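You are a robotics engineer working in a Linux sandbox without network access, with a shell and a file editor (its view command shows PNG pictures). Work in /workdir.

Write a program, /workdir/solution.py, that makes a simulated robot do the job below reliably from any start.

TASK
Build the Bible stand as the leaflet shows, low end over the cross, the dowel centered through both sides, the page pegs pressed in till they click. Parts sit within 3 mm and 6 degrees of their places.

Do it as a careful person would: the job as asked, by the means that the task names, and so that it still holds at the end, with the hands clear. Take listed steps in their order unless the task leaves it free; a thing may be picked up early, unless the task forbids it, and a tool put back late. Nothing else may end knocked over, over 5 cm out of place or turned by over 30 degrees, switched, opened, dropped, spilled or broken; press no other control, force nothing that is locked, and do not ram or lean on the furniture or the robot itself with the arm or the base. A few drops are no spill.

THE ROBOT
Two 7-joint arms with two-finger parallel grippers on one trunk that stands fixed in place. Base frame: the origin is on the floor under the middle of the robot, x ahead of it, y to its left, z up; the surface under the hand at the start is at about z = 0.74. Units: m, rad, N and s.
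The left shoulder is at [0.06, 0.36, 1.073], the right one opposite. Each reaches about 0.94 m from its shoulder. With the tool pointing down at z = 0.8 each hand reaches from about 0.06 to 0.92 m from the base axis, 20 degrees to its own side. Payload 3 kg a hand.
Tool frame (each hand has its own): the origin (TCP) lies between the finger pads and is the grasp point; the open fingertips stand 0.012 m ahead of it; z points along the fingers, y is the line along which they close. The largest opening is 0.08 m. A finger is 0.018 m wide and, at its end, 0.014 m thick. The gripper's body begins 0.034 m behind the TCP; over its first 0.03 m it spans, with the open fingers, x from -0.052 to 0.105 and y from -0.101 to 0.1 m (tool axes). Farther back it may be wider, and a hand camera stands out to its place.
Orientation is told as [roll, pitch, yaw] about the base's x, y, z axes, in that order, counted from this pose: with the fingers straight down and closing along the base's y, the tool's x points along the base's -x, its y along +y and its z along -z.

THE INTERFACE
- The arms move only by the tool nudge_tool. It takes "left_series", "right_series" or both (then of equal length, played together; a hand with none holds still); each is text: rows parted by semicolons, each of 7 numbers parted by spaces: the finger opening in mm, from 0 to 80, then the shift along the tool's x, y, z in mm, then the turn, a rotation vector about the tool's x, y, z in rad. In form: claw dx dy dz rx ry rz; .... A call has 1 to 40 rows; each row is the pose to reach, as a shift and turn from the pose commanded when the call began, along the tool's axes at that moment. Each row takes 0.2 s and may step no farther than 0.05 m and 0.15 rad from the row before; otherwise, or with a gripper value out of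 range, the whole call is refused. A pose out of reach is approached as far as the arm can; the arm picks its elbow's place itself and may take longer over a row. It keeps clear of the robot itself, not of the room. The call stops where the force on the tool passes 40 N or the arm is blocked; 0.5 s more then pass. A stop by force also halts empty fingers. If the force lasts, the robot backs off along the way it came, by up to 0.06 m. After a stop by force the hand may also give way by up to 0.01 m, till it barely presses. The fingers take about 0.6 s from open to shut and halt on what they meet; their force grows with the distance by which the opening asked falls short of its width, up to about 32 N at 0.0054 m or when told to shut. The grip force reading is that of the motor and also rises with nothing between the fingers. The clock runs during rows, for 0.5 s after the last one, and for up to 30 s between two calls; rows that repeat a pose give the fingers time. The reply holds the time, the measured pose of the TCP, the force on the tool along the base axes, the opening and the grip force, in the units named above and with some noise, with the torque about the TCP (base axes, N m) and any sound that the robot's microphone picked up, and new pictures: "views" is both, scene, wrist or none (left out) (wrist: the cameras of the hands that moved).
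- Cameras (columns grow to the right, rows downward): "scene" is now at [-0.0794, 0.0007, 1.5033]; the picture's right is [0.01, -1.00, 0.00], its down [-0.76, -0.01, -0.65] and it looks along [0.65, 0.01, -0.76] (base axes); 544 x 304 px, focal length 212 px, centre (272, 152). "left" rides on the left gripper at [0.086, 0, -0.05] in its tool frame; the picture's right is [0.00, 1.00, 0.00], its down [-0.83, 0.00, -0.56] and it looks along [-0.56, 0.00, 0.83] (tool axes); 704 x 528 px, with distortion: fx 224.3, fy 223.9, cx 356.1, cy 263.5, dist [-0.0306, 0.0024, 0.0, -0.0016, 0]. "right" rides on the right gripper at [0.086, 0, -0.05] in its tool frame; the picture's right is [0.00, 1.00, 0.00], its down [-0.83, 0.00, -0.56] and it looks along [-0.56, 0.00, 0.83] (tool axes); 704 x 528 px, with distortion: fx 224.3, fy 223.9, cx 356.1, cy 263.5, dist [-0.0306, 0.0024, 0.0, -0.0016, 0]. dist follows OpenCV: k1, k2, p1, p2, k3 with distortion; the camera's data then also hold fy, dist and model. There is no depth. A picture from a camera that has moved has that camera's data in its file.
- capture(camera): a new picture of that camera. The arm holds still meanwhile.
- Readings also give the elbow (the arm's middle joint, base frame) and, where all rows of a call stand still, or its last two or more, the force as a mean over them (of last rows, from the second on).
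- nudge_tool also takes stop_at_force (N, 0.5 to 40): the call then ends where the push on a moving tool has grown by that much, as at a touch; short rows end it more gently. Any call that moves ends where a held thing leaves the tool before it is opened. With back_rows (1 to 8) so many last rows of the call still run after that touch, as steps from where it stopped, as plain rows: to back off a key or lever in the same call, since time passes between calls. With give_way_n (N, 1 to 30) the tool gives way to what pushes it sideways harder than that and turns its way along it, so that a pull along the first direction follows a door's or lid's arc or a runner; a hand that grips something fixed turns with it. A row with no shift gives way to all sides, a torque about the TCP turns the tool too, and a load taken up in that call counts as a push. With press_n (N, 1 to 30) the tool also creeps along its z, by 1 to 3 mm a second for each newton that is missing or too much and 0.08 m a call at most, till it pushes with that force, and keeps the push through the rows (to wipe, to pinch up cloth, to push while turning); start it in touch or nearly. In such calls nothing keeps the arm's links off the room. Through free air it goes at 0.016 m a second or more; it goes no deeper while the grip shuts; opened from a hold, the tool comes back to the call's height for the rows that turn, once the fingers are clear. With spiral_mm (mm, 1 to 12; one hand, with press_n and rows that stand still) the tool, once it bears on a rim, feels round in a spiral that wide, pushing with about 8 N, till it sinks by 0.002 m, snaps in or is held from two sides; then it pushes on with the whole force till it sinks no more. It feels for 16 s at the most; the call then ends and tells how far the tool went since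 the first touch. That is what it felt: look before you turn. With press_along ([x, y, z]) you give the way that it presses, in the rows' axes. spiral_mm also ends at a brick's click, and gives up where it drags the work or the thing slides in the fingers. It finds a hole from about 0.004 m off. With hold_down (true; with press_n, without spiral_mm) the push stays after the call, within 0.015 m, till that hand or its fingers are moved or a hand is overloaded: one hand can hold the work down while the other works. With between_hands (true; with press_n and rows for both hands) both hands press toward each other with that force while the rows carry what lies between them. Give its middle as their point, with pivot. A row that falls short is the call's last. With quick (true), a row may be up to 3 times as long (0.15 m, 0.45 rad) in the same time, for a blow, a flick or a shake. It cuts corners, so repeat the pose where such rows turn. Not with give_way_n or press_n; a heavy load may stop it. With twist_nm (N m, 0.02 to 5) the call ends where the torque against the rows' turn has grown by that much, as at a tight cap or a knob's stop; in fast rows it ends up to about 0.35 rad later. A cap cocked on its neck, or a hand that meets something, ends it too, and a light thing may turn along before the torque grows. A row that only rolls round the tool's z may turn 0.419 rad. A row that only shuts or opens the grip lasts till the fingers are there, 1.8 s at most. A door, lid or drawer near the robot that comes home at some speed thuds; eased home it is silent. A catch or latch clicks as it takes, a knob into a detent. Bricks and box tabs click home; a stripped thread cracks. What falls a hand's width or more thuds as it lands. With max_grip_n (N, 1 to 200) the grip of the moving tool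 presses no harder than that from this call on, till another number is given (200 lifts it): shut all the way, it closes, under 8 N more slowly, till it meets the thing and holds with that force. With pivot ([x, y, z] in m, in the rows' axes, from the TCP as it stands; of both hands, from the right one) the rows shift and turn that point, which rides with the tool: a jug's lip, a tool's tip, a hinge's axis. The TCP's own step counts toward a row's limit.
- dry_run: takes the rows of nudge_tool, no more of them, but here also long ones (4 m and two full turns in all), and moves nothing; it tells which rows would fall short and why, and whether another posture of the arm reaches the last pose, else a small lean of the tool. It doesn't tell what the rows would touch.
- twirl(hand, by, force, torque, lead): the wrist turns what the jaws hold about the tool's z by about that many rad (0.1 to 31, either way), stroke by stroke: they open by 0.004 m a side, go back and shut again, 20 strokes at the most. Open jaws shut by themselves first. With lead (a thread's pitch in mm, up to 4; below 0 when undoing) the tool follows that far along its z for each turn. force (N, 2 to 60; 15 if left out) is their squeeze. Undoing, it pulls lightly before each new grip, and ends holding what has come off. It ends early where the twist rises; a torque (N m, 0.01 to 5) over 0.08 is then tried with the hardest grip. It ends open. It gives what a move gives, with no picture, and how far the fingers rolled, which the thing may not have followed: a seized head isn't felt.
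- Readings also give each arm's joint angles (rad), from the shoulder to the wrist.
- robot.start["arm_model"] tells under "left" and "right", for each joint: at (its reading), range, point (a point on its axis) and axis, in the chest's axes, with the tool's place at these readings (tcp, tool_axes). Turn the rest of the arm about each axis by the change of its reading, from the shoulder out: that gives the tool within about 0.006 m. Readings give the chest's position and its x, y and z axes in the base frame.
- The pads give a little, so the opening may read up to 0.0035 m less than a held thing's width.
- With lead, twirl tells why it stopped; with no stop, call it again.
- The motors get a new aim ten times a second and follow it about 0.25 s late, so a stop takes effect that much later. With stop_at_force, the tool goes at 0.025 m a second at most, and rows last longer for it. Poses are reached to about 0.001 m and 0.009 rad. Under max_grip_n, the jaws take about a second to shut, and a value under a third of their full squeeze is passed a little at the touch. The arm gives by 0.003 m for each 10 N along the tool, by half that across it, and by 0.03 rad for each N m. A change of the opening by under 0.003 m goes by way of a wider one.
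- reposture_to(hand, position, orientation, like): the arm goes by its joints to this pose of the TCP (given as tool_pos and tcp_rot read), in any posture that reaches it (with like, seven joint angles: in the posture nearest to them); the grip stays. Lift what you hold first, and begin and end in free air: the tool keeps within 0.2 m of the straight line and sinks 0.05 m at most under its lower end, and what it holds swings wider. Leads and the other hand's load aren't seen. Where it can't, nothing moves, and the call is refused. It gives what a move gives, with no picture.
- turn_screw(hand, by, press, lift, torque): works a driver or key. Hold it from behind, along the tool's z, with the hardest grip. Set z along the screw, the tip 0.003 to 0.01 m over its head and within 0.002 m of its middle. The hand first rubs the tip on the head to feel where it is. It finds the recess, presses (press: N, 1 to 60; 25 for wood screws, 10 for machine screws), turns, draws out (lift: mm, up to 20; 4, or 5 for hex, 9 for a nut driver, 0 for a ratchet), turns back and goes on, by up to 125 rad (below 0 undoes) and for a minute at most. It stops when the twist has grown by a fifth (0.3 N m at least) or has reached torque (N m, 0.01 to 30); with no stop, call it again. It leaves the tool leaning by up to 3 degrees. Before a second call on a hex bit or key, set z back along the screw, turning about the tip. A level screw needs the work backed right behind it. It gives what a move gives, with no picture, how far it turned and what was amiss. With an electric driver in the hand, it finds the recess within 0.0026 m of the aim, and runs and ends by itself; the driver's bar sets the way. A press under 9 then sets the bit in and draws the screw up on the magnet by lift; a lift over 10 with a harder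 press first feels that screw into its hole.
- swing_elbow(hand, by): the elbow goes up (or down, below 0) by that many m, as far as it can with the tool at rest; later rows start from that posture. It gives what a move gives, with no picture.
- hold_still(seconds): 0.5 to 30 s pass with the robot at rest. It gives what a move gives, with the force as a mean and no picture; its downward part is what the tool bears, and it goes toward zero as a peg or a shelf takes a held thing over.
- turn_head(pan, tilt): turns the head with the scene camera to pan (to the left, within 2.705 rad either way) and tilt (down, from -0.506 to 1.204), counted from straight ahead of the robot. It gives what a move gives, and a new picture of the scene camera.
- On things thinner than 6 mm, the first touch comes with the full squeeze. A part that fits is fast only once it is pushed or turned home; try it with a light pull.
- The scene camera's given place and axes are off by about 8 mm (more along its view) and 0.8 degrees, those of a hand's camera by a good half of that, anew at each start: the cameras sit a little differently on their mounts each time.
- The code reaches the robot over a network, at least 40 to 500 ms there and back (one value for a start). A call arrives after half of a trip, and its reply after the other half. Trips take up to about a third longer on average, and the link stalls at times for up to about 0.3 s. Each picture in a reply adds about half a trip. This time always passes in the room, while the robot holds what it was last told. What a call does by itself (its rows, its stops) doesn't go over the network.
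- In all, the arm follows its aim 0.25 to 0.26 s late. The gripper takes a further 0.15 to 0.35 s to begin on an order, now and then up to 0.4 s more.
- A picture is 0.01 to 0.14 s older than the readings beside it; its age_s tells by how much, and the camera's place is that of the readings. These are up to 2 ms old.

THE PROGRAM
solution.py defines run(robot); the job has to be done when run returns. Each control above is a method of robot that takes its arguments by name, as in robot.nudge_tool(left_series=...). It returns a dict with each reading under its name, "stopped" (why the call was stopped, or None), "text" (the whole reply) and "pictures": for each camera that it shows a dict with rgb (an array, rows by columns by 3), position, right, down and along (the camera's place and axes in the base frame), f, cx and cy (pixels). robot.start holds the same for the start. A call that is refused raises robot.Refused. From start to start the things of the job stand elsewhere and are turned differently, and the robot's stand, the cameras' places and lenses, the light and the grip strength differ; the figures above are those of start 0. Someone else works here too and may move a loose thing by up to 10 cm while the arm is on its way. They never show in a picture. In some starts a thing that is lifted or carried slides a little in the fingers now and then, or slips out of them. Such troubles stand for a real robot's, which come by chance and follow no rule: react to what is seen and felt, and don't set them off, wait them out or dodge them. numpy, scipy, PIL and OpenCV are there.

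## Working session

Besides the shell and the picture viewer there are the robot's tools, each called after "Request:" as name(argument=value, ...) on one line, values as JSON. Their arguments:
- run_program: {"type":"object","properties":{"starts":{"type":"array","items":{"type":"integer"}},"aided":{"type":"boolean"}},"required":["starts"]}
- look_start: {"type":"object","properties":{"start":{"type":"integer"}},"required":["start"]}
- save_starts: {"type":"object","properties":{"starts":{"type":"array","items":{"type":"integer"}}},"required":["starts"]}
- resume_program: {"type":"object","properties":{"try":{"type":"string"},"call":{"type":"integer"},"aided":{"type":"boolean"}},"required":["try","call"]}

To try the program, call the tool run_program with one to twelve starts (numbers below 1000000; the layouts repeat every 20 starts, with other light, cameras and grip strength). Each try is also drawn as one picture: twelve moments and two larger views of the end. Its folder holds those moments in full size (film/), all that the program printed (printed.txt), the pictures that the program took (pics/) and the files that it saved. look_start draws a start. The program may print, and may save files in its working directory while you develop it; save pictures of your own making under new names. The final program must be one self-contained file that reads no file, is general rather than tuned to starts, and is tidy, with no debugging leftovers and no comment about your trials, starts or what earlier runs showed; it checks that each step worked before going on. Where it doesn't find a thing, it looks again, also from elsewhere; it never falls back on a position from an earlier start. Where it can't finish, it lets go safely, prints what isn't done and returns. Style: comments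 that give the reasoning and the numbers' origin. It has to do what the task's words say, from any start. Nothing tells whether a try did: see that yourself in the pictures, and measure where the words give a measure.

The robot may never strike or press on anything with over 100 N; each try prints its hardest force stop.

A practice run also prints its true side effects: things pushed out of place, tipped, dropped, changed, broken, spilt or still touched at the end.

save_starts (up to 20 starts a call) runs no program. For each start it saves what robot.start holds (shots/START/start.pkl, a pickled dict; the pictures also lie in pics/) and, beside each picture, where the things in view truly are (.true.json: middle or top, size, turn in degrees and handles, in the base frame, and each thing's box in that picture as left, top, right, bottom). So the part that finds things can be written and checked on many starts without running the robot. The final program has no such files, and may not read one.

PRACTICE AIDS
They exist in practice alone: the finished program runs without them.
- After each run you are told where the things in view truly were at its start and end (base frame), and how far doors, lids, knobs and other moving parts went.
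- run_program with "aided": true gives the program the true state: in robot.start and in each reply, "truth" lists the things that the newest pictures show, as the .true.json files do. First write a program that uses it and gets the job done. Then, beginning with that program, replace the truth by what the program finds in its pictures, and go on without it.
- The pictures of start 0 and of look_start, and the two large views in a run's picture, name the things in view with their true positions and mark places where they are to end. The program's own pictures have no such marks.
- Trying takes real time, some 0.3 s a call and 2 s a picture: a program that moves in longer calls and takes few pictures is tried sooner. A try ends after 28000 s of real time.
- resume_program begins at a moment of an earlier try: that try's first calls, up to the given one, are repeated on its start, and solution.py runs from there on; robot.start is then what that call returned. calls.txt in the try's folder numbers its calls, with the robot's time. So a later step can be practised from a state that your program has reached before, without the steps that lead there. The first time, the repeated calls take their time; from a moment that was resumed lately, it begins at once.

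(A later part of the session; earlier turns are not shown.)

```bash
cd /workdir; cat src/h_task.py
```

```text
# --------------------------------------------------------------------------
# The job.
# --------------------------------------------------------------------------

# Where the left camera looks over the table from (x, y, z, yaw, elevation); mirrored for the right.
SURVEY = [(0.38, 0.26, 1.10, 0, 75), (0.48, 0.42, 1.02, -75, 55), (0.57, 0.24, 1.06, -90, 85),
          (0.31, 0.22, 1.00, -25, 52), (0.40, 0.04, 1.01, 0, 68), (0.54, -0.02, 1.03, 55, 62),
          (0.34, 0.12, 1.04, 35, 80)]
# Where the free left camera watches a part go in from, in mm from the plinth; mirrored for the right.
BESIDE, IN_FRONT = (-165, 250, 190), (-250, 0, 175)
# If a part does not enter twice, the cameras are taken to be off, and it is tried 1 mm to each side.
NUDGES = [shift(x * MM, y * MM) for x, y in ((0, 0), (0, 0), (0, 1), (0, -1), (1, 0), (-1, 0))]
CRAMPED = 60            # a flat board in the open costs about this much to take
THROUGH = -25.0         # with the dowel's middle here, its tip is half way through the second side


def gates(shape):
    """The heights over its seat, in mm, at which a part first meets something, and where its lowest end is."""
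    if shape is SIDE:
        return [TAB], -TAB
    if shape is PEG:
        return [PIN], -PIN
    # A bar's legs reach the side's upper tooth first, then the roofs of its notches do.
    tooth = NOTCH_DEPTH + 0.6 * (shape.thickness / 2 + 1)
    return [tooth + LAP, tooth], LAP - shape.height


class Job:
    def __init__(self, robot):
        self.robot, self.world = robot, World()
        self.arms = self.left, self.right = Arm(robot, "left"), Arm(robot, "right")
        self.left.other, self.right.other = self.right, self.left
        self.seat = SEATS[0]        # the one being worked on

    # ---- Looking

    def survey(self):
        """Finds all parts, and which sit in their seats. For a missing one it looks again, from farther out and in."""
        world, views = self.world, {arm: [] for arm in self.arms}
        for outward in (0, 0.11, -0.07):
            for arm in self.arms:
                arm.opening = 80
                for x, y, z, yaw, elevation in SURVEY:
                    eye = np.array([x, (y + outward) * arm.sign, z])
                    arm.move(eye_pose(eye, yaw * arm.sign * DEG, elevation * DEG), exact=False)
                    views[arm].append(arm.capture())
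                arm.park()
                if not world.parts:
                    arm.remount(calibrate(views[arm]), views[arm])
            both = views[self.left] + views[self.right]
            if not outward:
                world.review(both)
            world.find_all(both)
            if not any(map(world.missing, KIT)):
                break
        if not world.plinth:
            raise Trouble("the plinth is not to be seen")
        # The parts' known sizes then take the cameras' errors from 1 mm down to 0.3 mm.
        for _ in range(2):
            for arm in self.arms:
                arm.remount(arm.mount @ world.camera_error(views[arm], world.parts, 1.0), views[arm])
            for part in world.parts:
                world.refit(part, both, 1)
        world.assign_seats()

    def lookout(self, watcher, spot):
        """The tool's pose for a look at the stand. Leaning back by over 22 degrees, the wrist would flip."""
        eye, target = apply(self.world.plinth.pose, np.array([spot, (0, 0, 55)]) * [MM, watcher.sign * MM, MM])
        # Nearer to its shoulder, the elbow would reach its stop; lower, its own hand would hide the other.
        eye = np.maximum(eye, [min(0.36, 0.2 + 0.7 * abs(eye[1])), -1, watcher.other.tool[2, 3] + 0.05])
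        return eye_pose(eye, heading(target - eye), LENS_ELEVATION - 22 * DEG)

    def watch(self, arm):
        """Finds the stand, and what this hand holds, in its own picture and in the other hand's."""
        watcher, views = arm.other, []
        watcher.opening = 80
        # The watcher stays where it leaves this hand 45 mm of room all the way down.
        for outward in range(50 * min(arm.hindered, 3), 200, 20):
            stay = self.lookout(watcher, BESIDE + outward * Y)
            if all(hand(stay, 80).gap(hand(shift(z=z) @ arm.tool, 20)) > 45 * MM for z in (0, -0.06)):
                break
        # The dowel's tip shows only from in front, and from about as far over as it is.
        # The hands keep 21 cm apart where they can.
        over = np.clip(apply(inv(self.world.plinth.pose), arm.tool[:3, 3])[1] / MM + 210, -45, 60)
        for goal in [self.lookout(watcher, IN_FRONT + over * Y)] * (self.seat.shape is DOWEL) + [stay]:
            if apart(watcher.tool, goal)[0] > 45 * MM:
                watcher.move(goal, exact=False)
                watcher.raise_elbow()
            views.append(watcher.capture())
        views.append(arm.capture())
        self.world.see_stand(views)
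        if arm.part:
            self.world.see_held(arm, views)
        return views

    # ---- Taking and carrying

    def take(self, plan, parts):
        """Closes a hand on one of the parts, after a look at it from 9 and from 3 cm."""
        name = plan.seat.shape.name
        if not parts:
            raise Trouble(f"no {name} is to be seen")
        for arm in self.arms:
            arm.park()
        for _ in range(3):
            cost, option = plan.pick(parts)
            for part in parts if cost > CRAMPED else []:
                self.draw_out(plan, part, cost)
            if option is None:
                raise Trouble(f"there is no room to take a {name}")
            part, arm, grasp, place = option
            part.pose, arm.opening, parts = place, grasp.opening, [part]
            arm.other.park()
            arm.travel(way_in(part.pose @ grasp.tool)[0])
            views = [arm.capture()]
            self.world.see_resting(part, views)
            # If it lies elsewhere than was thought, the room for the hand is worked out anew.
            if np.linalg.norm(part.middle() - apply(place, part.shape.middle)) < 2 * MM:
                break
        else:
            raise Trouble(f"the {name} does not lie still")
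        self.world.tried.append(part.pose @ grasp.tool)
        if arm.slide((way_in(part.pose @ grasp.tool)[1] - arm.tool)[:3, 3], 5 * MM, 5):
            raise Trouble(f"the hand met something on its way to the {name}")
        self.world.see_resting(part, views + [arm.capture()])
        self.grab(arm, part, grasp)
        return arm

    def draw_out(self, plan, part, limit):
        """Draws a part into the open under the shut fingers, if that is clearly better than taking it where it lies."""
        cost, option = plan.drawing(part)
        if cost + 10 < limit:
            arm, tool, way = option
            arm.other.park()
            arm.opening = 0
            arm.travel(shift(z=0.05) @ tool)
            self.world.see_resting(part, [arm.capture()])
            arm.settle(shift(z=0.05) @ tool, tolerance=0.6 * MM)
            if arm.slide(-0.06 * Z, 2 * MM, 2):
                self.world.drawn += way * part.propped()
                # The push takes a second to build up.
                rows = [arm.tool] * 6 + path([arm.tool, shift(*way) @ arm.tool], 4 * MM)
                arm.play(rows, press_n=4, press_along=(-arm.tool[2, :3]).tolist())
            raise Trouble(f"a {part.shape.name} had to be drawn into the open")

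    def grab(self, arm, part, grasp):
        tool = part.pose @ grasp.tool
        arm.settle(tool @ shift(z=-BACK), way=tool[:3, 2], tolerance=0.6 * MM)
        if not arm.slide(tool[:3, 3] - arm.tool[:3, 3], 4 * MM, 3):
            arm.settle(tool, way=0 * Z, tolerance=0.55 * MM)
        if apart(arm.tool, tool)[0] > 2.5 * MM:
            raise Trouble(f"the fingers do not get to the {part.shape.name}")
        arm.fingers(0)
        # The pads give by up to 3.5 mm, and a part held aslant may come straight at once or only when lifted.
        if not 0.85 * grasp.width - 3 < arm.width < 0.4 * grasp.width + 0.6 * grasp.opening:
            arm.fingers(max(grasp.opening, arm.width + 6))
            raise Trouble(f"the fingers missed the {part.shape.name}")
        arm.hold(part, inv(grasp.held))

    def lift(self, arm):
        """Out of a holder or a seat. The heaviest part weighs 1 N, the plinth 4 N; one stop may be a push that ends."""
        if all(arm.slide(0.03 * Z, 6 * MM, 4) for _ in range(2)):
            name = arm.part.shape.name
            arm.release()
            raise Trouble(f"the {name} is caught")

    def carry(self, arm, goal):
        arm.move(*self.world.route(arm, goal))

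    def hand_over(self, giver, plan):
        """The other hand takes the part in the air, by a grasp that suits the seat."""
        taker, part, held = giver.other, giver.part, inv(giver.grip)
        option = plan.handover(giver, part, held, giver.width, ask=True)[1]
        if option is None:
            raise Trouble(f"the {part.shape.name} cannot be set in as it is held")
        grasp, symmetry = option
        place, = plan.meeting(giver, part, held, symmetry @ grasp.held, ask=True)[1]
        self.carry(giver, place @ held)
        giver.hold(part, giver.grip @ symmetry)
        taker.opening, views = grasp.opening, [giver.capture()]
        for back in (0.09, BACK):
            taker.move(part.pose @ grasp.held @ shift(z=-back))
            views.append(taker.capture())
            self.world.see_held(giver, views, spread(3, 1.5, 3, 12, 3, 2))
        self.grab(taker, part, grasp)
        giver.release()
        giver.back_off(0.07)
        giver.park()
        return taker

    def fetch(self, plan):
        """Gets a part for the seat into a hand, held so that it can go in."""
        arm = self.take(plan, self.world.candidates(plan.seat.shape))
        self.lift(arm)
        for last in (False, True):
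            option = plan.landing(arm, arm.part, inv(arm.grip), arm.width, ask=True)[1]
            if option:
                arm.hold(arm.part, arm.grip @ inv(option[0]))
                return arm
            if not last:
                arm = self.hand_over(arm, plan)
        raise Trouble(f"the {arm.name} hand does not get to the seat of the {plan.seat.name}")

    def put_down(self, arm):
        """Lays the held part on a free spot. Its pose in the fingers may be in doubt, so it feels its way down."""
        self.lift(arm)
        try:
            self.carry(arm, shift(z=0.05) @ Plan(self.world, self.arms, self.seat).laying(arm))
        finally:
            if arm.part:
                arm.slide(Z * (TABLE - 3 * MM - arm.part.points()[:, 2].min()), 2 * MM, 2)
                arm.release()

    def clear_hands(self):
        """Wherever a step broke off: nothing stays in the hands, and they leave the table."""
        for arm in sorted(self.arms, key=lambda arm: -arm.opening):
            if arm.part and self.world.engaged(arm.part, self.seat):
                arm.release()
            elif arm.part:
                self.put_down(arm)
            if arm.opening < 80:
                arm.back_off()
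            arm.park()

    # ---- Setting in

    def lower(self, arm, plan):
        """Lowers the held part into its seat, lining it up anew 2 mm before each thing it could meet."""
        world, seat, part = self.world, plan.seat, arm.part
        heights, tip = gates(part.shape)

        def tool(height, nudge=np.eye(4)):
            return world.place_of(seat) @ nudge @ shift(z=height * MM) @ inv(arm.grip)

        self.carry(arm, tool(heights[0] + 10 + SLIDE / MM))
        self.watch(arm)
        for nudge in NUDGES:
            if plan.landing(arm, part, inv(arm.grip), arm.width)[1] is None:
                raise Trouble(f"the {part.shape.name} has slid too far in the fingers")
            start = min(world.offset(part, seat)[2] + 2.5, heights[0] + 2)
            stops = [start] + [height + 2 for height in heights if height + 6 < start] + [-4]
            for above, below in zip(stops, stops[1:]):
                arm.settle(tool(above, nudge), apply(arm.grip, tip * MM * Z))
                if arm.slide(Z * (below - world.offset(part, seat)[2]) * MM, 1.5 * MM, 3 if part.shape is PEG else 5):
                    break
            self.watch(arm)
            # A peg's pin goes in by 2.5 mm before its catch bears.
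            if world.offset(part, seat)[2] < (9.2 if part.shape is PEG else 2):
                return
        raise Trouble(f"the {seat.name} does not go in")

    def press(self, arm, seat):
        """Presses a peg ever harder till it clicks, yielding sideways lest it bind. The arm gives 0.3 mm for each N."""
        arm.clicked = False
        for force in (9, 15, 22, 30):
            arm.slide(-Z * (self.world.offset(arm.part, seat)[2] + 3 + 0.3 * force) * MM, 1 * MM, force, give_way_n=2)
            if arm.clicked:
                return
        raise Trouble(f"the {seat.name} does not click")

    def push(self, arm, seat, end):
        """Moves the held dowel along the holes' line till its middle is `end` mm from the stand's."""
        world, dowel, nudges = self.world, arm.part, iter(NUDGES)

        def tool(y, nudge=np.eye(4)):
            return world.place_of(seat) @ nudge @ shift(z=y * MM) @ inv(arm.grip)

        for _ in range(6 + len(NUDGES)):
            self.watch(arm)
            at, way = world.offset(dowel, seat)[2], world.place_of(seat)[:3, 2]
            if abs(at - end) < 2.5:
                return
            # The plinth slides at 2 N, so a missed hole may not be felt: the tip goes in by 7 mm, then comes a look.
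            face = next((y for y in (-SLOT_Y - 94.5, SLOT_Y - 94.5) if at < y + 4 < end), None)
            if face is not None:
                arm.settle(tool(face - 2.5, next(nudges, NUDGES[0])), apply(arm.grip, 80 * MM * Z), way, 0.5 * MM)
                at, goal = world.offset(dowel, seat)[2], face + 7.5
            else:
                goal = min(end, at + 60)
            # In a hole, a hand that did not give way would bind it.
            arm.slide(way * (goal - at) * MM, (4 if face is None else 1.5) * MM, 5, give_way_n=1)
        raise Trouble("the dowel does not go into its hole")

    def see_dowel(self, dowel):
        """Finds the dowel once it is let go; returns how many mm it lies to the left of its place."""
        world = self.world

        def place(y):
            return world.place_of(DOWEL_SEAT) @ shift(z=y * MM)

        at = world.offset(dowel, DOWEL_SEAT)[2]
        if at < THROUGH:
            # In one hole only, it sags by 7 degrees.
            views = self.watch(self.right)
            starts = [np.eye(4), turn(Y, 7 * DEG)]
            world.locate([dowel], views, place(-SLOT_Y), spread(0.5, 0.5, 3, 2, 2), starts=starts)
            dowel.pose = dowel.twin(place(0))
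        else:
            # Only its ends tell how far it is in, so each hand takes a close look at one.
            views = []
            for arm in self.arms:
                arm.other.park()
                arm.travel(hand_pose(apply(world.plinth.pose, np.array([10, 130 * arm.sign, 110]) * MM)), exact=False)
                views.append(arm.capture())
            world.see_stand(views)
            dowel.pose = place(at)
            world.locate([dowel], views, dowel.pose, spread(0.4, 0.4, 4, 0.1, 0.1))
        return world.offset(dowel, DOWEL_SEAT)[2]

    def thread(self, plan):
        """The dowel is held by its tail for the first hole, then taken anew between the sides, nearer to its tip."""
        world, seat, arm = self.world, plan.seat, self.right
        dowel = next((part for part in world.loose(DOWEL) if world.engaged(part, seat)), None)
        if dowel is None:
            dowel = self.fetch(plan).part
            self.carry(arm, world.place_of(seat) @ shift(z=(-SLOT_Y - 110) * MM) @ inv(arm.grip))
        elif world.offset(dowel, seat)[2] < HALF_WAY - 3:
            self.take(Plan(world, [arm], seat), [dowel])
        if arm.part:
            self.push(arm, seat, HALF_WAY)
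        for _ in range(7):
            if arm.part:
                arm.release()
                arm.back_off(BACK)
            at = self.see_dowel(dowel)
            if abs(at) < 1.2:
                return dowel
            # The right side passes between the hand's body and its camera, which leaves the stretch y = -30 to -4.
            step = np.clip(-at, -26, 26)
            grasp = Grasp(0, hand_pose((-17 - step / 2 - at) * MM * Z, pitch=-90 * DEG) @ shift(z=-GROOVE), 10, 12)
            arm.opening, tool = grasp.opening, dowel.pose @ grasp.held
            if any(hand(tool, grasp.opening).gap(part) < 0 for part in world.parts if part.shape not in (DOWEL, SIDE)):
                raise Trouble("there is no room to move the dowel")
            if apart(arm.tool, tool)[0] > 0.07:
                arm.travel(way_in(tool)[0])
            self.grab(arm, dowel, grasp)
            if at < THROUGH:
                self.push(arm, seat, at + step)
                continue
            # A stop here comes from its binding, which the hand eases by giving way.
            for _ in range(4):
                rest = at + step - world.offset(dowel, seat)[2]
                if not arm.slide(world.place_of(seat)[:3, 2] * rest * MM, 2 * MM, 5, give_way_n=1):
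                    break
        raise Trouble("the dowel does not come to the middle")

    def set_in(self, plan):
        """Any part but the dowel goes in from above."""
        world, seat, arm = self.world, plan.seat, self.fetch(plan)
        part = arm.part
        self.lower(arm, plan)
        if seat.shape is PEG:
            self.press(arm, seat)
        arm.release()
        arm.back_off()
        # Its seat leaves it little play but along its way in.
        part.pose = world.place_of(seat)
        views = self.watch(arm)
        part.pose = world.place_of(seat)
        world.locate([part], views, part.pose, spread(0.5, 0.5, 2, 0.5, 0.8, 0.4))
        return part

    def mount(self, seat):
        """A part counts as mounted once it is seen in its seat with the hands off."""
        self.seat, plan = seat, Plan(self.world, self.arms, seat)
        part = self.thread(plan) if seat.shape is DOWEL else self.set_in(plan)
        if not self.world.sits(part, seat):
            raise Trouble(f"the {seat.name} does not sit")
        part.pose, part.seat = self.world.place_of(seat), seat

    def build(self):
        """After any trouble, and at the end, the table is looked over anew; the work goes on from what is seen."""
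        troubles = []
        for _ in range(24):
            try:
                self.clear_hands()
                if troubles.count(self.seat) > 7:
                    break
                self.survey()
                if not self.world.empty_seats():
                    print("The stand is built.")
                    return
                for seat in self.world.empty_seats():
                    self.mount(seat)
            except (Trouble, self.robot.Refused, ValueError, cv2.error) as trouble:     # the last two: a bad picture
                print(f"At the {self.seat.name}: {trouble}.")
                troubles.append(self.seat)
        print("Not done: " + (", ".join(seat.name for seat in self.world.empty_seats()) or "the last check") + ".")


def run(robot):
    Job(robot).build()
```

View /workdir/runs/029_start123/film.png

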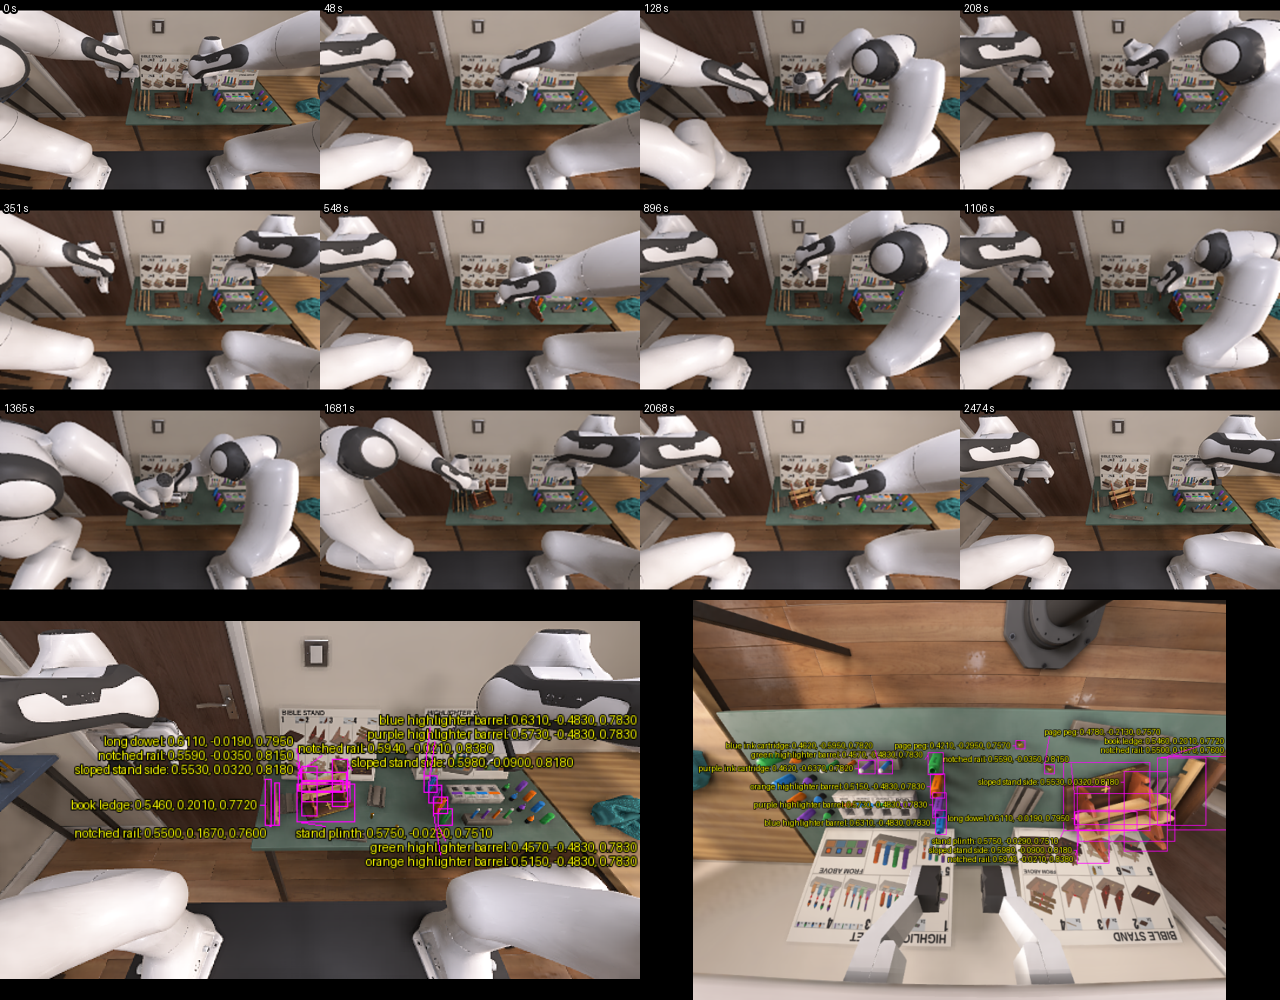

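```bash
cd /workdir; cat src/e_arms.py; cat src/f_world.py
```

```text
# --------------------------------------------------------------------------
# Moving an arm.
# --------------------------------------------------------------------------

# From the arm's model. The wrist lies behind the TCP and off the tool's axis.
UPPER_ARM, FOREARM, FOREARM_KINK, WRIST, WRIST_OFFSET = 0.327, 0.393, 12 * DEG, 0.207, 0.088
SPIN_MIDDLE, SPIN_RANGE = -45 * DEG, 164 * DEG       # the last joint turns so far either way
PARKED = [-0.17, -0.66, 0, 2.61, 0, 1.19, -0.17]     # elbow straight up, wrist unwound


def hand_pose(position, yaw=0.0, pitch=0.0, roll=0.0):
    return pose(position, Rotation.from_euler("xyz", [roll, pitch, yaw]).as_matrix()) @ DOWN


def yaw_of(tool):
    return np.arctan2(-tool[1, 0] - tool[0, 1], tool[1, 1] - tool[0, 0])


def hand_angles(tool):
    """How the tool leans, as a rotation vector's x and y, and its yaw before that."""
    return np.r_[untwist(tool @ DOWN @ turn(Z, -yaw_of(tool)))[3:5], yaw_of(tool)]


def eye_pose(position, yaw, elevation):
    """The tool's pose that puts its camera at this position, looking so far below the horizon."""
    axes = hand_pose((0, 0, 0), yaw, elevation - LENS_ELEVATION)
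    return shift(*(position - apply(axes, LENS[:3, 3]))) @ axes


def raised(T, height):
    return shift(z=max(0.0, height - T[2, 3])) @ T


def aloft(tool):
    """The pose, raised till the hand clears the stand, which is 148 mm tall."""
    return shift(z=max(0.0, TABLE + 0.175 - hand(tool, 80).points()[:, 2].min())) @ tool


def path(stops, pace):
    """Rows on straight lines through the stops, with one more at each, lest the arm cut the corner.

    Lean and yaw are swept as numbers, each on its own, so the wrist neither winds up nor swings about.
    """
    poses = []
    for start, goal in zip(stops, stops[1:]):
        if poses and np.allclose(start, goal):
            continue
        a, b = np.r_[start[:3, 3], hand_angles(start)], np.r_[goal[:3, 3], hand_angles(goal)]
        angle = np.linalg.norm(b[3:5] - a[3:5]) + abs(b[5] - a[5])
        count = int(max(np.linalg.norm(b[:3] - a[:3]) / pace, angle / 0.13)) + 1     # a row may turn 0.15 rad
        poses += [twist([*row[:5], 0]) @ turn(Z, row[5]) @ DOWN for row in np.linspace(a, b, count + 1)[1:]] + [goal]
    return poses


class Arm:
    """Moves are worked out from the measured pose, so errors do not add up."""

    def __init__(self, robot, name):
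        self.robot, self.name = robot, name
        self.sign = 1 if name == "left" else -1
        self.other, self.opening, self.clicked = None, 80.0, False
        self.hindered = 0                       # how often the other arm was in its way
        self.mount, self.offsets = np.eye(4), []
        self.part, self.grip = None, None       # what it holds, and the pose of that in the tool's frame
        in_chest = robot.start["arm_model"][name]["point"][0]
        self.shoulder = robot.start["chest position"] + np.dot(in_chest, robot.start["chest axes"])
        self.read(robot.start)

    def read(self, reply):
        self.tool = hand_pose(reply[self.name + "_tool_pos"], *reply[self.name + "_tcp_rot"][::-1])
        self.width, self.force = reply[self.name + "_gripper_width"] / MM, reply[self.name + "_wrist_force"]
        self.joints, self.elbow = np.array(reply[self.name + "_joint angles"]), reply[self.name + "_elbow"]
        if self.part and (self.width < 2 or f"({self.name} hand): the held thing left" in reply["text"]):
            part, self.part = self.part, None
            raise Trouble(f"the {part.shape.name} slipped out of the fingers")
        if self.part:
            self.part.pose = self.tool @ self.grip

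    def series(self, poses):
        rows = [untwist(inv(self.tool) @ T) / [MM, MM, MM, 1, 1, 1] for T in poses]
        text = "; ".join(f"{self.opening:.1f} " + " ".join(f"{v:.4f}" for v in row) for row in rows)
        return {self.name + "_series": text}

    def play(self, poses, **options):
        """Runs one row for each pose; returns why it stopped early, or None."""
        for first in range(0, len(poses), 40):
            reply = self.robot.nudge_tool(**self.series(poses[first:first + 40]), views="none", **options)
            self.clicked |= any(sound in reply["text"] for sound in ("snap", "click"))
            self.hindered += "other arm" in reply["text"]
            self.read(reply)
            self.other.read(reply)
            if reply["stopped"]:
                return reply["stopped"]
        return None

    def forearm(self, tool, ahead):
        """Its direction with the elbow up, if the tool's axis lies `ahead` of the wrist."""
        z = tool[:3, 2]
        wrist = tool[:3, 3] - WRIST * z - WRIST_OFFSET * unit(ahead - (ahead @ z) * z) - self.shoulder
        far, line = np.linalg.norm(wrist), unit(wrist)
        dip = FOREARM_KINK + np.arccos(min((far ** 2 + FOREARM ** 2 - UPPER_ARM ** 2) / (2 * far * FOREARM), 1))
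        return line * np.cos(dip) - unit(Z - line[2] * line) * np.sin(dip)

    def strain(self, tool, lean=65):
        """How awkward a pose is. Near the table the hand may lean 65 degrees before the arm's links come too low."""
        yaw, slant = yaw_of(tool), np.arccos(np.clip(-tool[2, 2], -1, 1)) / DEG
        reach = tool[:3, 3] - WRIST * tool[:3, 2] - self.shoulder
        spin = self.sign * (yaw - heading(reach)) - SPIN_MIDDLE
        wound_up = abs(spin) > SPIN_RANGE - 7 * DEG or abs(yaw) > 176 * DEG
        if wound_up or slant > lean or not 0.25 < np.linalg.norm(reach) < 0.77:
            return np.inf
        # The wrist bends upward by 0.58 rad only.
        ahead = unit(reach * [1, 1, 0])
        forearm = self.forearm(tool, ahead)
        upward = forearm @ ahead * tool[2, 2] - forearm[2] * ahead @ tool[:3, 2]
        across = max(0, -self.sign * tool[1, 3])
        return abs(self.sign * yaw + 20 * DEG) + (slant / 45) ** 2 + 15 * across + 25 * max(0, upward - 0.35)

    def wrist_room(self, tool):
        """How far the wrist is from nearly straight, where it may flip and get stuck, or from the last joint's end."""
        forearm = tool[:3, 3] - self.shoulder
        for _ in range(3):
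            forearm = self.forearm(tool, forearm)
        spin = self.sign * heading(-forearm @ tool[:3, :2])
        return min(np.arccos(forearm @ tool[:3, 2]) - 0.3, SPIN_RANGE - abs(wrap(spin - SPIN_MIDDLE)))

    def reaches(self, *goals):
        poses = path([self.tool, *goals], 45 * MM)
        return "fall short" not in self.robot.dry_run(**self.series(poses[::-1][::1 + len(poses) // 40][::-1]))["text"]

    def move(self, *goals, pace=45 * MM, exact=True):
        """Through free air; the last pose is repeated till the arm, which lags by 0.25 s, is at rest.

        Rows count from the commanded pose, which lies off the measured one after a push; hence the second go.
        """
        for _ in range(2):
            poses = path([self.tool, *goals], pace)
            stopped = self.play(poses + poses[-1:])
            if stopped and "the held thing left" in stopped:     # late word of a loss already felt
                continue
            if stopped:
                raise Trouble(f"the {self.name} arm was stopped: {stopped}")
            goals = goals[-1:]
            distance, angle = apart(self.tool, goals[0])
            if not exact or distance < 6 * MM and angle < 4 * DEG:
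                return
        raise Trouble(f"the {self.name} arm does not reach where it should")

    def travel(self, goal, exact=True):
        """Up, across and down."""
        self.move(aloft(self.tool), aloft(goal), goal, exact=exact)

    def raise_elbow(self):
        """Left to itself, the elbow may drift over to the other arm; straight up it is 0.3 m from the middle."""
        if self.sign * self.elbow[1] < 0.2 or self.elbow[2] < 1.25:
            self.read(self.robot.swing_elbow(hand=self.name, by=0.3))

    def park(self):
        """To the side, and always into the same posture, so that no twist of the joints is carried on."""
        goal = hand_pose((0.40, 0.42 * self.sign, TABLE + 0.36))
        for _ in range(3):
            if apart(self.tool, goal)[0] > 10 * MM:
                self.travel(goal, exact=False)
                self.raise_elbow()
        if np.abs(self.joints - PARKED).max() > 0.3:
            self.read(self.robot.reposture_to(hand=self.name, position=goal[:3, 3].tolist(),
                                              orientation=[0, 0, 0], like=PARKED))
        self.hindered = 0

    def settle(self, goal, tip=(0, 0, 0), way=Z, tolerance=0.35 * MM):
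        """Brings a point that rides with the tool onto the line through its goal along `way`.

        The arm answers in steps of about 1 mm and 9 mrad, so this corrects by a share of
        the measured error till that is small, and leaves the turn alone once it is within a step.
        It does not go on against something that it feels.
        """
        for attempt in range(14):
            miss = apply(goal, tip) - apply(self.tool, tip)
            angles = untwist(inv(self.tool) @ goal)[3:]
            angles[np.abs(angles) < (0.005 if attempt < 8 else 0.009)] = 0
            along = miss @ way
            if unit(miss) @ self.force < -2.5:
                return
            beside = np.linalg.norm(miss - along * way)
            if not angles.any() and abs(along) < 1.2 * MM and beside < tolerance * (1 + attempt / 10):
                return
            share = 1.0 if np.linalg.norm(miss) > 2 * MM else 0.6
            about_tip = shift(*tip) @ twist(np.r_[0, 0, 0, 0.8 * angles]) @ inv(shift(*tip))
            aim = shift(*share * miss) @ self.tool @ about_tip
            if self.play(path([self.tool, aim], 8 * MM), stop_at_force=12):
                raise Trouble(f"the {self.name} hand met something while lining up")

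    def slide(self, vector, pace, force, **options):
        """A straight move that ends at a touch; returns whether it did.

        A stop takes 0.25 s, and the arm pushes 3 N harder for each mm it goes on,
        so where a touch is likely the pace (m a row) should be about 1 mm.
        """
        count = int(np.linalg.norm(vector) / pace) + 1
        poses = [shift(*vector * min(1, k / count)) @ self.tool for k in range(1, count + 3)]
        return self.play(poses, stop_at_force=force, **options) is not None

    def fingers(self, opening):
        self.opening = min(opening, 80)
        self.play([self.tool] * 4)

    def hold(self, part, grip):
        self.part, self.grip = part, grip
        part.pose = self.tool @ grip

    def release(self, gap=10):
        self.part = None
        self.fingers(self.width + gap)

    def back_off(self, distance=0.035):
        self.move(self.tool @ shift(z=-distance), pace=8 * MM, exact=False)

    def blocks(self):
        return hand(self.tool, self.width).blocks()

    def remount(self, mount, views):
        self.mount = mount
        for view in views:
            view.eye = view.nominal @ mount

    def capture(self):
        """A picture's camera data are steadier than the readings, but lie beside them by a fixed offset."""
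        picture = self.robot.capture(camera=self.name)["pictures"][self.name]
        axes = Rotation.from_matrix(np.c_[picture["right"], picture["down"], picture["along"]]).as_matrix()
        self.offsets.append(picture["position"] - apply(self.tool, LENS[:3, 3]))
        nominal = pose(picture["position"] - np.mean(self.offsets, 0), axes)
        own = np.delete(self.blocks(), CAMERA_BOXES, 0)
        return View(picture, nominal, self.mount, np.concatenate([own, self.other.blocks()]))


# --------------------------------------------------------------------------
# What is known of the table.
# --------------------------------------------------------------------------

PLINTH_TOP = TABLE + 22 * MM
FOUND, SURE = 0.45, 0.52    # edge support: a part in its true place gives 0.5 to 0.9, a wrong place seldom over 0.4
KIT = {PLINTH: 1, SIDE: 2, RAIL: 3, DOWEL: 1, LEDGE: 1, PEG: 2}
# Colours hardly tell a part from itself turned about, upside down or moved lengthwise.
MIXUPS = {PLINTH: [turn(Z, np.pi)], SIDE: [], DOWEL: [shift(z=z) for z in (-0.05, -0.025, 0.025, 0.05)],
          **dict.fromkeys((RAIL, LEDGE, PEG), [turn(X, np.pi)])}
SLIDE = 0.02                # a part that slides farther than this in the 18 mm pads is out of them


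class Seat:
    """Where a part belongs, in mm from the middle of the plinth's top."""

    def __init__(self, name, shape, position, axes=np.eye(4)):
        self.name, self.shape, self.pose = name, shape, shift(*np.array(position) * MM) @ axes


def bar_top(shape, x):
    return slope_top(x) - NOTCH_DEPTH - LAP + shape.height


ACROSS = turn(Z, -90 * DEG)
# The hands hold the dowel along its x axis, which leans 12 degrees to keep them off the leaflet.
DOWEL_SEAT = Seat("dowel", DOWEL, HOLE, turn(Y, 78 * DEG) @ turn(X, -90 * DEG))
# In the leaflet's order. The far side goes in first and the rails from the lowest up,
# so that nothing is in the next one's way.
SEATS = ([Seat("left side", SIDE, (0, SLOT_Y, 0)), Seat("right side", SIDE, (0, -SLOT_Y, 0)), DOWEL_SEAT] +
         [Seat(f"{name} rail", RAIL, (x, 0, bar_top(RAIL, x)), ACROSS)
          for name, x in zip(("low", "middle", "top"), NOTCHES[1:])] +
         [Seat("ledge", LEDGE, (NOTCHES[0], 0, bar_top(LEDGE, NOTCHES[0])), ACROSS)] +
         [Seat(f"{name} peg", PEG, (NOTCHES[0], y, bar_top(LEDGE, NOTCHES[0])))
          for name, y in (("right", -PEG_Y), ("left", PEG_Y))])


def spread(x=0.0, y=0.0, z=0.0, rx=0.0, ry=0.0, rz=0.0):
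    """Standard deviations, given in mm and degrees."""
    return np.maximum(np.r_[x * MM, y * MM, z * MM, rx * DEG, ry * DEG, rz * DEG], 1e-6)


def level(T):
    """The pose with its tilt taken out."""
    return shift(*T[:3, 3]) @ turn(Z, heading(T[:3, 0]))


def squeeze(room, want):
    """A cost that grows with the square of the missing room, so that scant room gets shared out evenly."""
    return 2 * max(0, want - room) ** 2 / want if room > -0.5 else np.inf


class World:
    def __init__(self):
        self.parts = []
        self.clutter, self.spots = np.zeros((0, 3)), []
        self.tried = []         # the tool's poses for the grasps made or tried so far
        self.drawn = np.zeros(3)    # how far parts have been drawn while they lay on something

    @property
    def plinth(self):
        return next((part for part in self.parts if part.shape is PLINTH), None)

    def mounted(self, shape=None):
        return [part for part in self.parts if part.seat and shape in (None, part.shape)]

    def loose(self, shape):
        return [part for part in self.parts if part.shape is shape and not part.seat]

    def missing(self, shape):
        return KIT[shape] - sum(part.shape is shape for part in self.parts)

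    def candidates(self, shape):
        """The parts to choose from for a seat. One that has fallen onto the stand must go before any other can come."""
        over = [part for part in self.loose(shape)
                if (np.abs(apply(inv(self.plinth.pose), part.points())[:, :2]) < 0.08).all(1).any()]
        return over or self.loose(shape)

    def stand(self):
        return [self.plinth] + self.mounted()

    def empty_seats(self):
        return [seat for seat in SEATS if all(part.seat is not seat for part in self.parts)]

    def place_of(self, seat):
        """A seat's pose in the room. Once both sides stand, the rest goes by them."""
        frame, sides = self.plinth.pose, self.mounted(SIDE)
        if len(sides) == 2 and seat.shape is not SIDE:
            right, left = (side.pose[:3, 3] for side in sorted(sides, key=lambda side: side.seat.pose[1, 3]))
            frame = shift(*(left + right) / 2) @ turn(Z, heading(left - right) - 90 * DEG)
        return frame @ seat.pose

    def sits(self, part, seat):
        """The task allows 3 mm and 6 degrees, less the cameras' 0.3 mm. A peg that has not clicked is 4 mm too high."""
        place, middle = self.place_of(seat), shift(*part.shape.middle)
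        distance, angle = apart(part.twin(place) @ middle, place @ middle)
        return part.shape is seat.shape and distance < 2.7 * MM and angle < 5 * DEG

    def offset(self, part, seat):
        """Where a part is, in mm along the axes of a seat."""
        return apply(inv(self.place_of(seat)), part.pose[:3, 3]) / MM

    def engaged(self, part, seat):
        """Whether a part is so far in its seat that it stays there when let go."""
        if part.shape is not DOWEL:
            return np.linalg.norm(self.offset(part, seat)) < 9.2
        hole = apply(inv(part.pose) @ self.place_of(seat), -SLOT_Y * MM * Z) / MM
        return np.linalg.norm(hole[:2]) < 3 and abs(hole[2]) < 85

    # ---- Following parts that are known

    def blocks(self, without):
        """Edges within 2 mm of the table are lost in its shadows, so it counts as that much higher."""
        table = block(-2000, 2000, -2000, 2000, 0, TABLE / MM + 2)
        return np.concatenate([part.blocks() for part in self.parts if part is not without] + [[table]])

    def fit(self, group, views, frame, deviations, start=np.eye(4), search=True):
        """Fits parts as one body, but moves none; `start` and the deviations are along the axes of `frame`."""
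        sights = []
        for part in group:
            others, inside = self.blocks(part), start @ inv(frame) @ part.pose
            sights += [Sight(view, part.shape, lambda x, inside=inside: frame @ twist(x) @ inside, others)
                       for view in views]
        fit = Fit(sights, deviations, search)
        fit.motion = frame @ twist(fit.x) @ start @ inv(frame)
        return fit

    def locate(self, group, views, frame, *ranges, starts=(np.eye(4),), least=FOUND):
        """Moves the parts to the best fit. A later range or start has to fit clearly better, by 6 samples at least."""
        best = None
        for start, deviations in [(starts[0], each) for each in ranges] + [(each, ranges[-1]) for each in starts[1:]]:
            fit = self.fit(group, views, frame, deviations, start)
            if best is None or fit.support > best.support + max(0.025, 6 / (fit.count + 1)):
                best = fit
        if best.support < least:
            raise Trouble(f"the {group[0].shape.name} is not where it was")
        for part in group:
            part.pose = best.motion @ part.pose

    def camera_error(self, views, parts, far):
        """The change of camera, common to the views, that fits them to the parts; about `far` mm at most."""
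        sights = [Sight(view, part.shape, lambda x, T=part.pose: T, self.blocks(part),
                        lambda x, T=view.eye: T @ twist(x))
                  for view in views for part in parts]
        return twist(Fit(sights, far * spread(1, 1, 1, 0.15, 0.15, 0.15), search=False).x)

    def see_resting(self, part, views):
        """A thing at rest keeps its height and tilt, and one picture would tell those badly."""
        ranges = spread(1.5, 1.5, 0.2, 0.1, 0.1, 0.7), spread(6, 6, 0.2, 0.1, 0.1, 3)
        self.locate([part], views, shift(*part.middle()), *ranges, least=0.8 * FOUND)

    def see_held(self, arm, views, *more):
        """Between the pads a part can slide and turn in their plane, and hardly otherwise; mostly it slides down.

        The fingers hide its clearest edges, and their width tells that it is there, so less support will do.
        """
        ranges = [*more] + [spread(far, 0.3, far, 0.3, far, 0.3) for far in (1.5, 5)]
        down = unit(-arm.tool[2, :3] * [1, 0, 1])
        starts = [shift(*far * MM * down) for far in (0, 10, 20)] + [turn(Y, angle * DEG) for angle in (-12, 12)]
        self.locate([arm.part], views, arm.tool, *ranges, starts=starts, least=0.8 * FOUND)
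        arm.grip = inv(arm.tool) @ arm.part.pose

    def see_stand(self, views):
        """Finds the stand, then sets each camera right by it, so that what is measured next is measured against it."""
        self.locate(self.stand(), views, self.plinth.pose, spread(1, 1, rz=0.4), spread(6, 6, rz=2.5))
        for view in views:
            view.eye = view.eye @ self.camera_error([view], self.stand(), 0.3)
        # Each side has 0.5 mm of play in its slot.
        for side in self.mounted(SIDE):
            side.pose = self.fit([side], views, side.pose, spread(0.3, 0.2), search=False).motion @ side.pose

    # ---- Finding parts

    def refit(self, part, views, far, along=0):
        """Fits a part in all six ways, by about `far` mm at its ends and `along` mm lengthwise; returns the support."""
        inside = part.shape.probes[0]
        if part.shape is PLINTH:
            part.pose = level(shift(z=PLINTH_TOP - part.pose[2, 3]) @ part.pose)
            deviations = far * spread(1, 1, rz=0.6)
        else:
            deviations = far * MM / np.r_[1, 1, 1, part.shape.levers]
            deviations[inside.var(0).argmax()] += along * MM
        fit = self.fit([part], views, part.pose @ shift(*inside.mean(0)), deviations, search=far > 1)
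        part.pose = fit.motion @ part.pose
        return fit.support

    def examine(self, shape, guess, volume, views, random, least):
        """The part that lies near a guess with at least so much support, or None."""
        part = Part(shape, guess)
        support = self.refit(part, views, 2.5)
        if support < 0.7 * FOUND:
            return None
        middle, length = shift(*shape.middle), np.ptp(shape.points, axis=0).max() / MM
        others = [part.pose @ middle @ change @ inv(middle) for change in [np.eye(4)] + MIXUPS[shape]]
        if support < 1.05 * SURE:       # it may be tipped
            others += [*volume.climb(shape, np.array(others * 12), random, leaning=True)[:3]]
        for other in [Part(shape, T) for T in others]:
            better = self.refit(other, views, 2, 0.06 * length)
            if better > support:
                support, part = better, other
        inside, outside, _, height = volume.tally(shape, part.pose[None])
        # The top of a rail would pass for the dowel, but for the wood beside it.
        if shape is DOWEL and outside > 0.3 * inside and not (self.plinth and self.engaged(part, DOWEL_SEAT)):
            return None
        # Clear edges make up for a colour that is off. An end may hang over the table's edge.
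        return part if support > least and inside > min(0.33, 0.95 - support) and height > -0.1 * length * MM else None

    def discover(self, shape, volume, views, random, leaning):
        """Adds what it finds of the missing parts of this shape, looking in their seats first."""
        wrong = []
        for attempt in range(3):
            if not self.missing(shape):
                return
            if attempt:
                guesses = volume.search(shape, random, wrong, leaning)[:5]
            else:
                guesses = [self.place_of(seat) for seat in SEATS if seat.shape is shape and self.plinth]
            for guess in guesses:
                if self.missing(shape) and volume.tally(shape, guess[None])[0] > 0.15:
                    part = self.examine(shape, guess, volume, views, random, FOUND if leaning else SURE)
                    if part:
                        self.parts.append(part)
                        volume.explain(part)
                    elif attempt:
                        wrong.append(guess)

    def review(self, views):
        """Forgets all but those parts of the stand that are still to be seen in their places."""
        if not self.plinth:
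            self.parts = []
            return
        self.parts = self.stand()
        motion = self.fit(self.parts, views, self.plinth.pose, spread(6, 6, rz=3)).motion
        for part in self.parts:
            part.pose = motion @ part.pose
        self.parts = [part for part in self.parts if self.refit(part, views, 1.5, 2) > FOUND]

    def find_all(self, views):
        """Searches the table for the parts that are missing."""
        random = np.random.default_rng(len(views))
        for attempt in range(2):
            volume = Volume(views, self.blocks(None)[:-1])
            if not attempt:
                self.clutter, self.spots = volume.clutter(), volume.spots()
            for part in self.parts:
                volume.explain(part)
            for leaning, shape in product((False, True)[:attempt + 1], KIT):
                self.discover(shape, volume, views, random, leaning)
            if not any(map(self.missing, KIT)):
                return

    def assign_seats(self):
        for part in self.parts:
            part.seat = None
        for seat, part in product(SEATS if self.plinth else [], self.parts):
            if self.sits(part, seat):
                part.seat = seat

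    # ---- Room

    def crowding(self, body, want, without=()):
        """The cost of a body's having less than `want` mm of room."""
        if body.points()[:, 2].min() < TABLE - 0.5 * MM:
            return np.inf
        cost = sum(squeeze(body.gap(part, want * MM) / MM, want) for part in self.parts if part not in without)
        # The clutter is known to a few cells only, and rather too large.
        near = self.clutter[np.linalg.norm(self.clutter - body.middle(), axis=1) < 0.2]
        room = clearance(apply(inv(body.pose), near), body.shape.blocks)
        return cost + max(0, want - 4 - room / MM)

    def route(self, arm, goal):
        """Up, across and down.

        With a part, high enough even if that slides down in the fingers, and no higher, lest it fall far.
        """
        if not arm.part:
            return aloft(arm.tool), aloft(goal), goal

        def crowding(tool):
            load = [Part(arm.part.shape, shift(z=-down) @ tool @ arm.grip) for down in (0, SLIDE)]
            return sum(self.crowding(body, 12, [arm.part]) for body in [hand(tool, arm.width)] + load)

        allowed = min(crowding(shift(z=SLIDE) @ goal), 5) + 0.5
        for height in np.arange(TABLE + 0.04, TABLE + 0.35, 0.02):
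            across = [raised(arm.tool, height), raised(goal, height)]
            if all(crowding(tool) < allowed for tool in path(across, 15 * MM)):
                break
        return *across, goal
```

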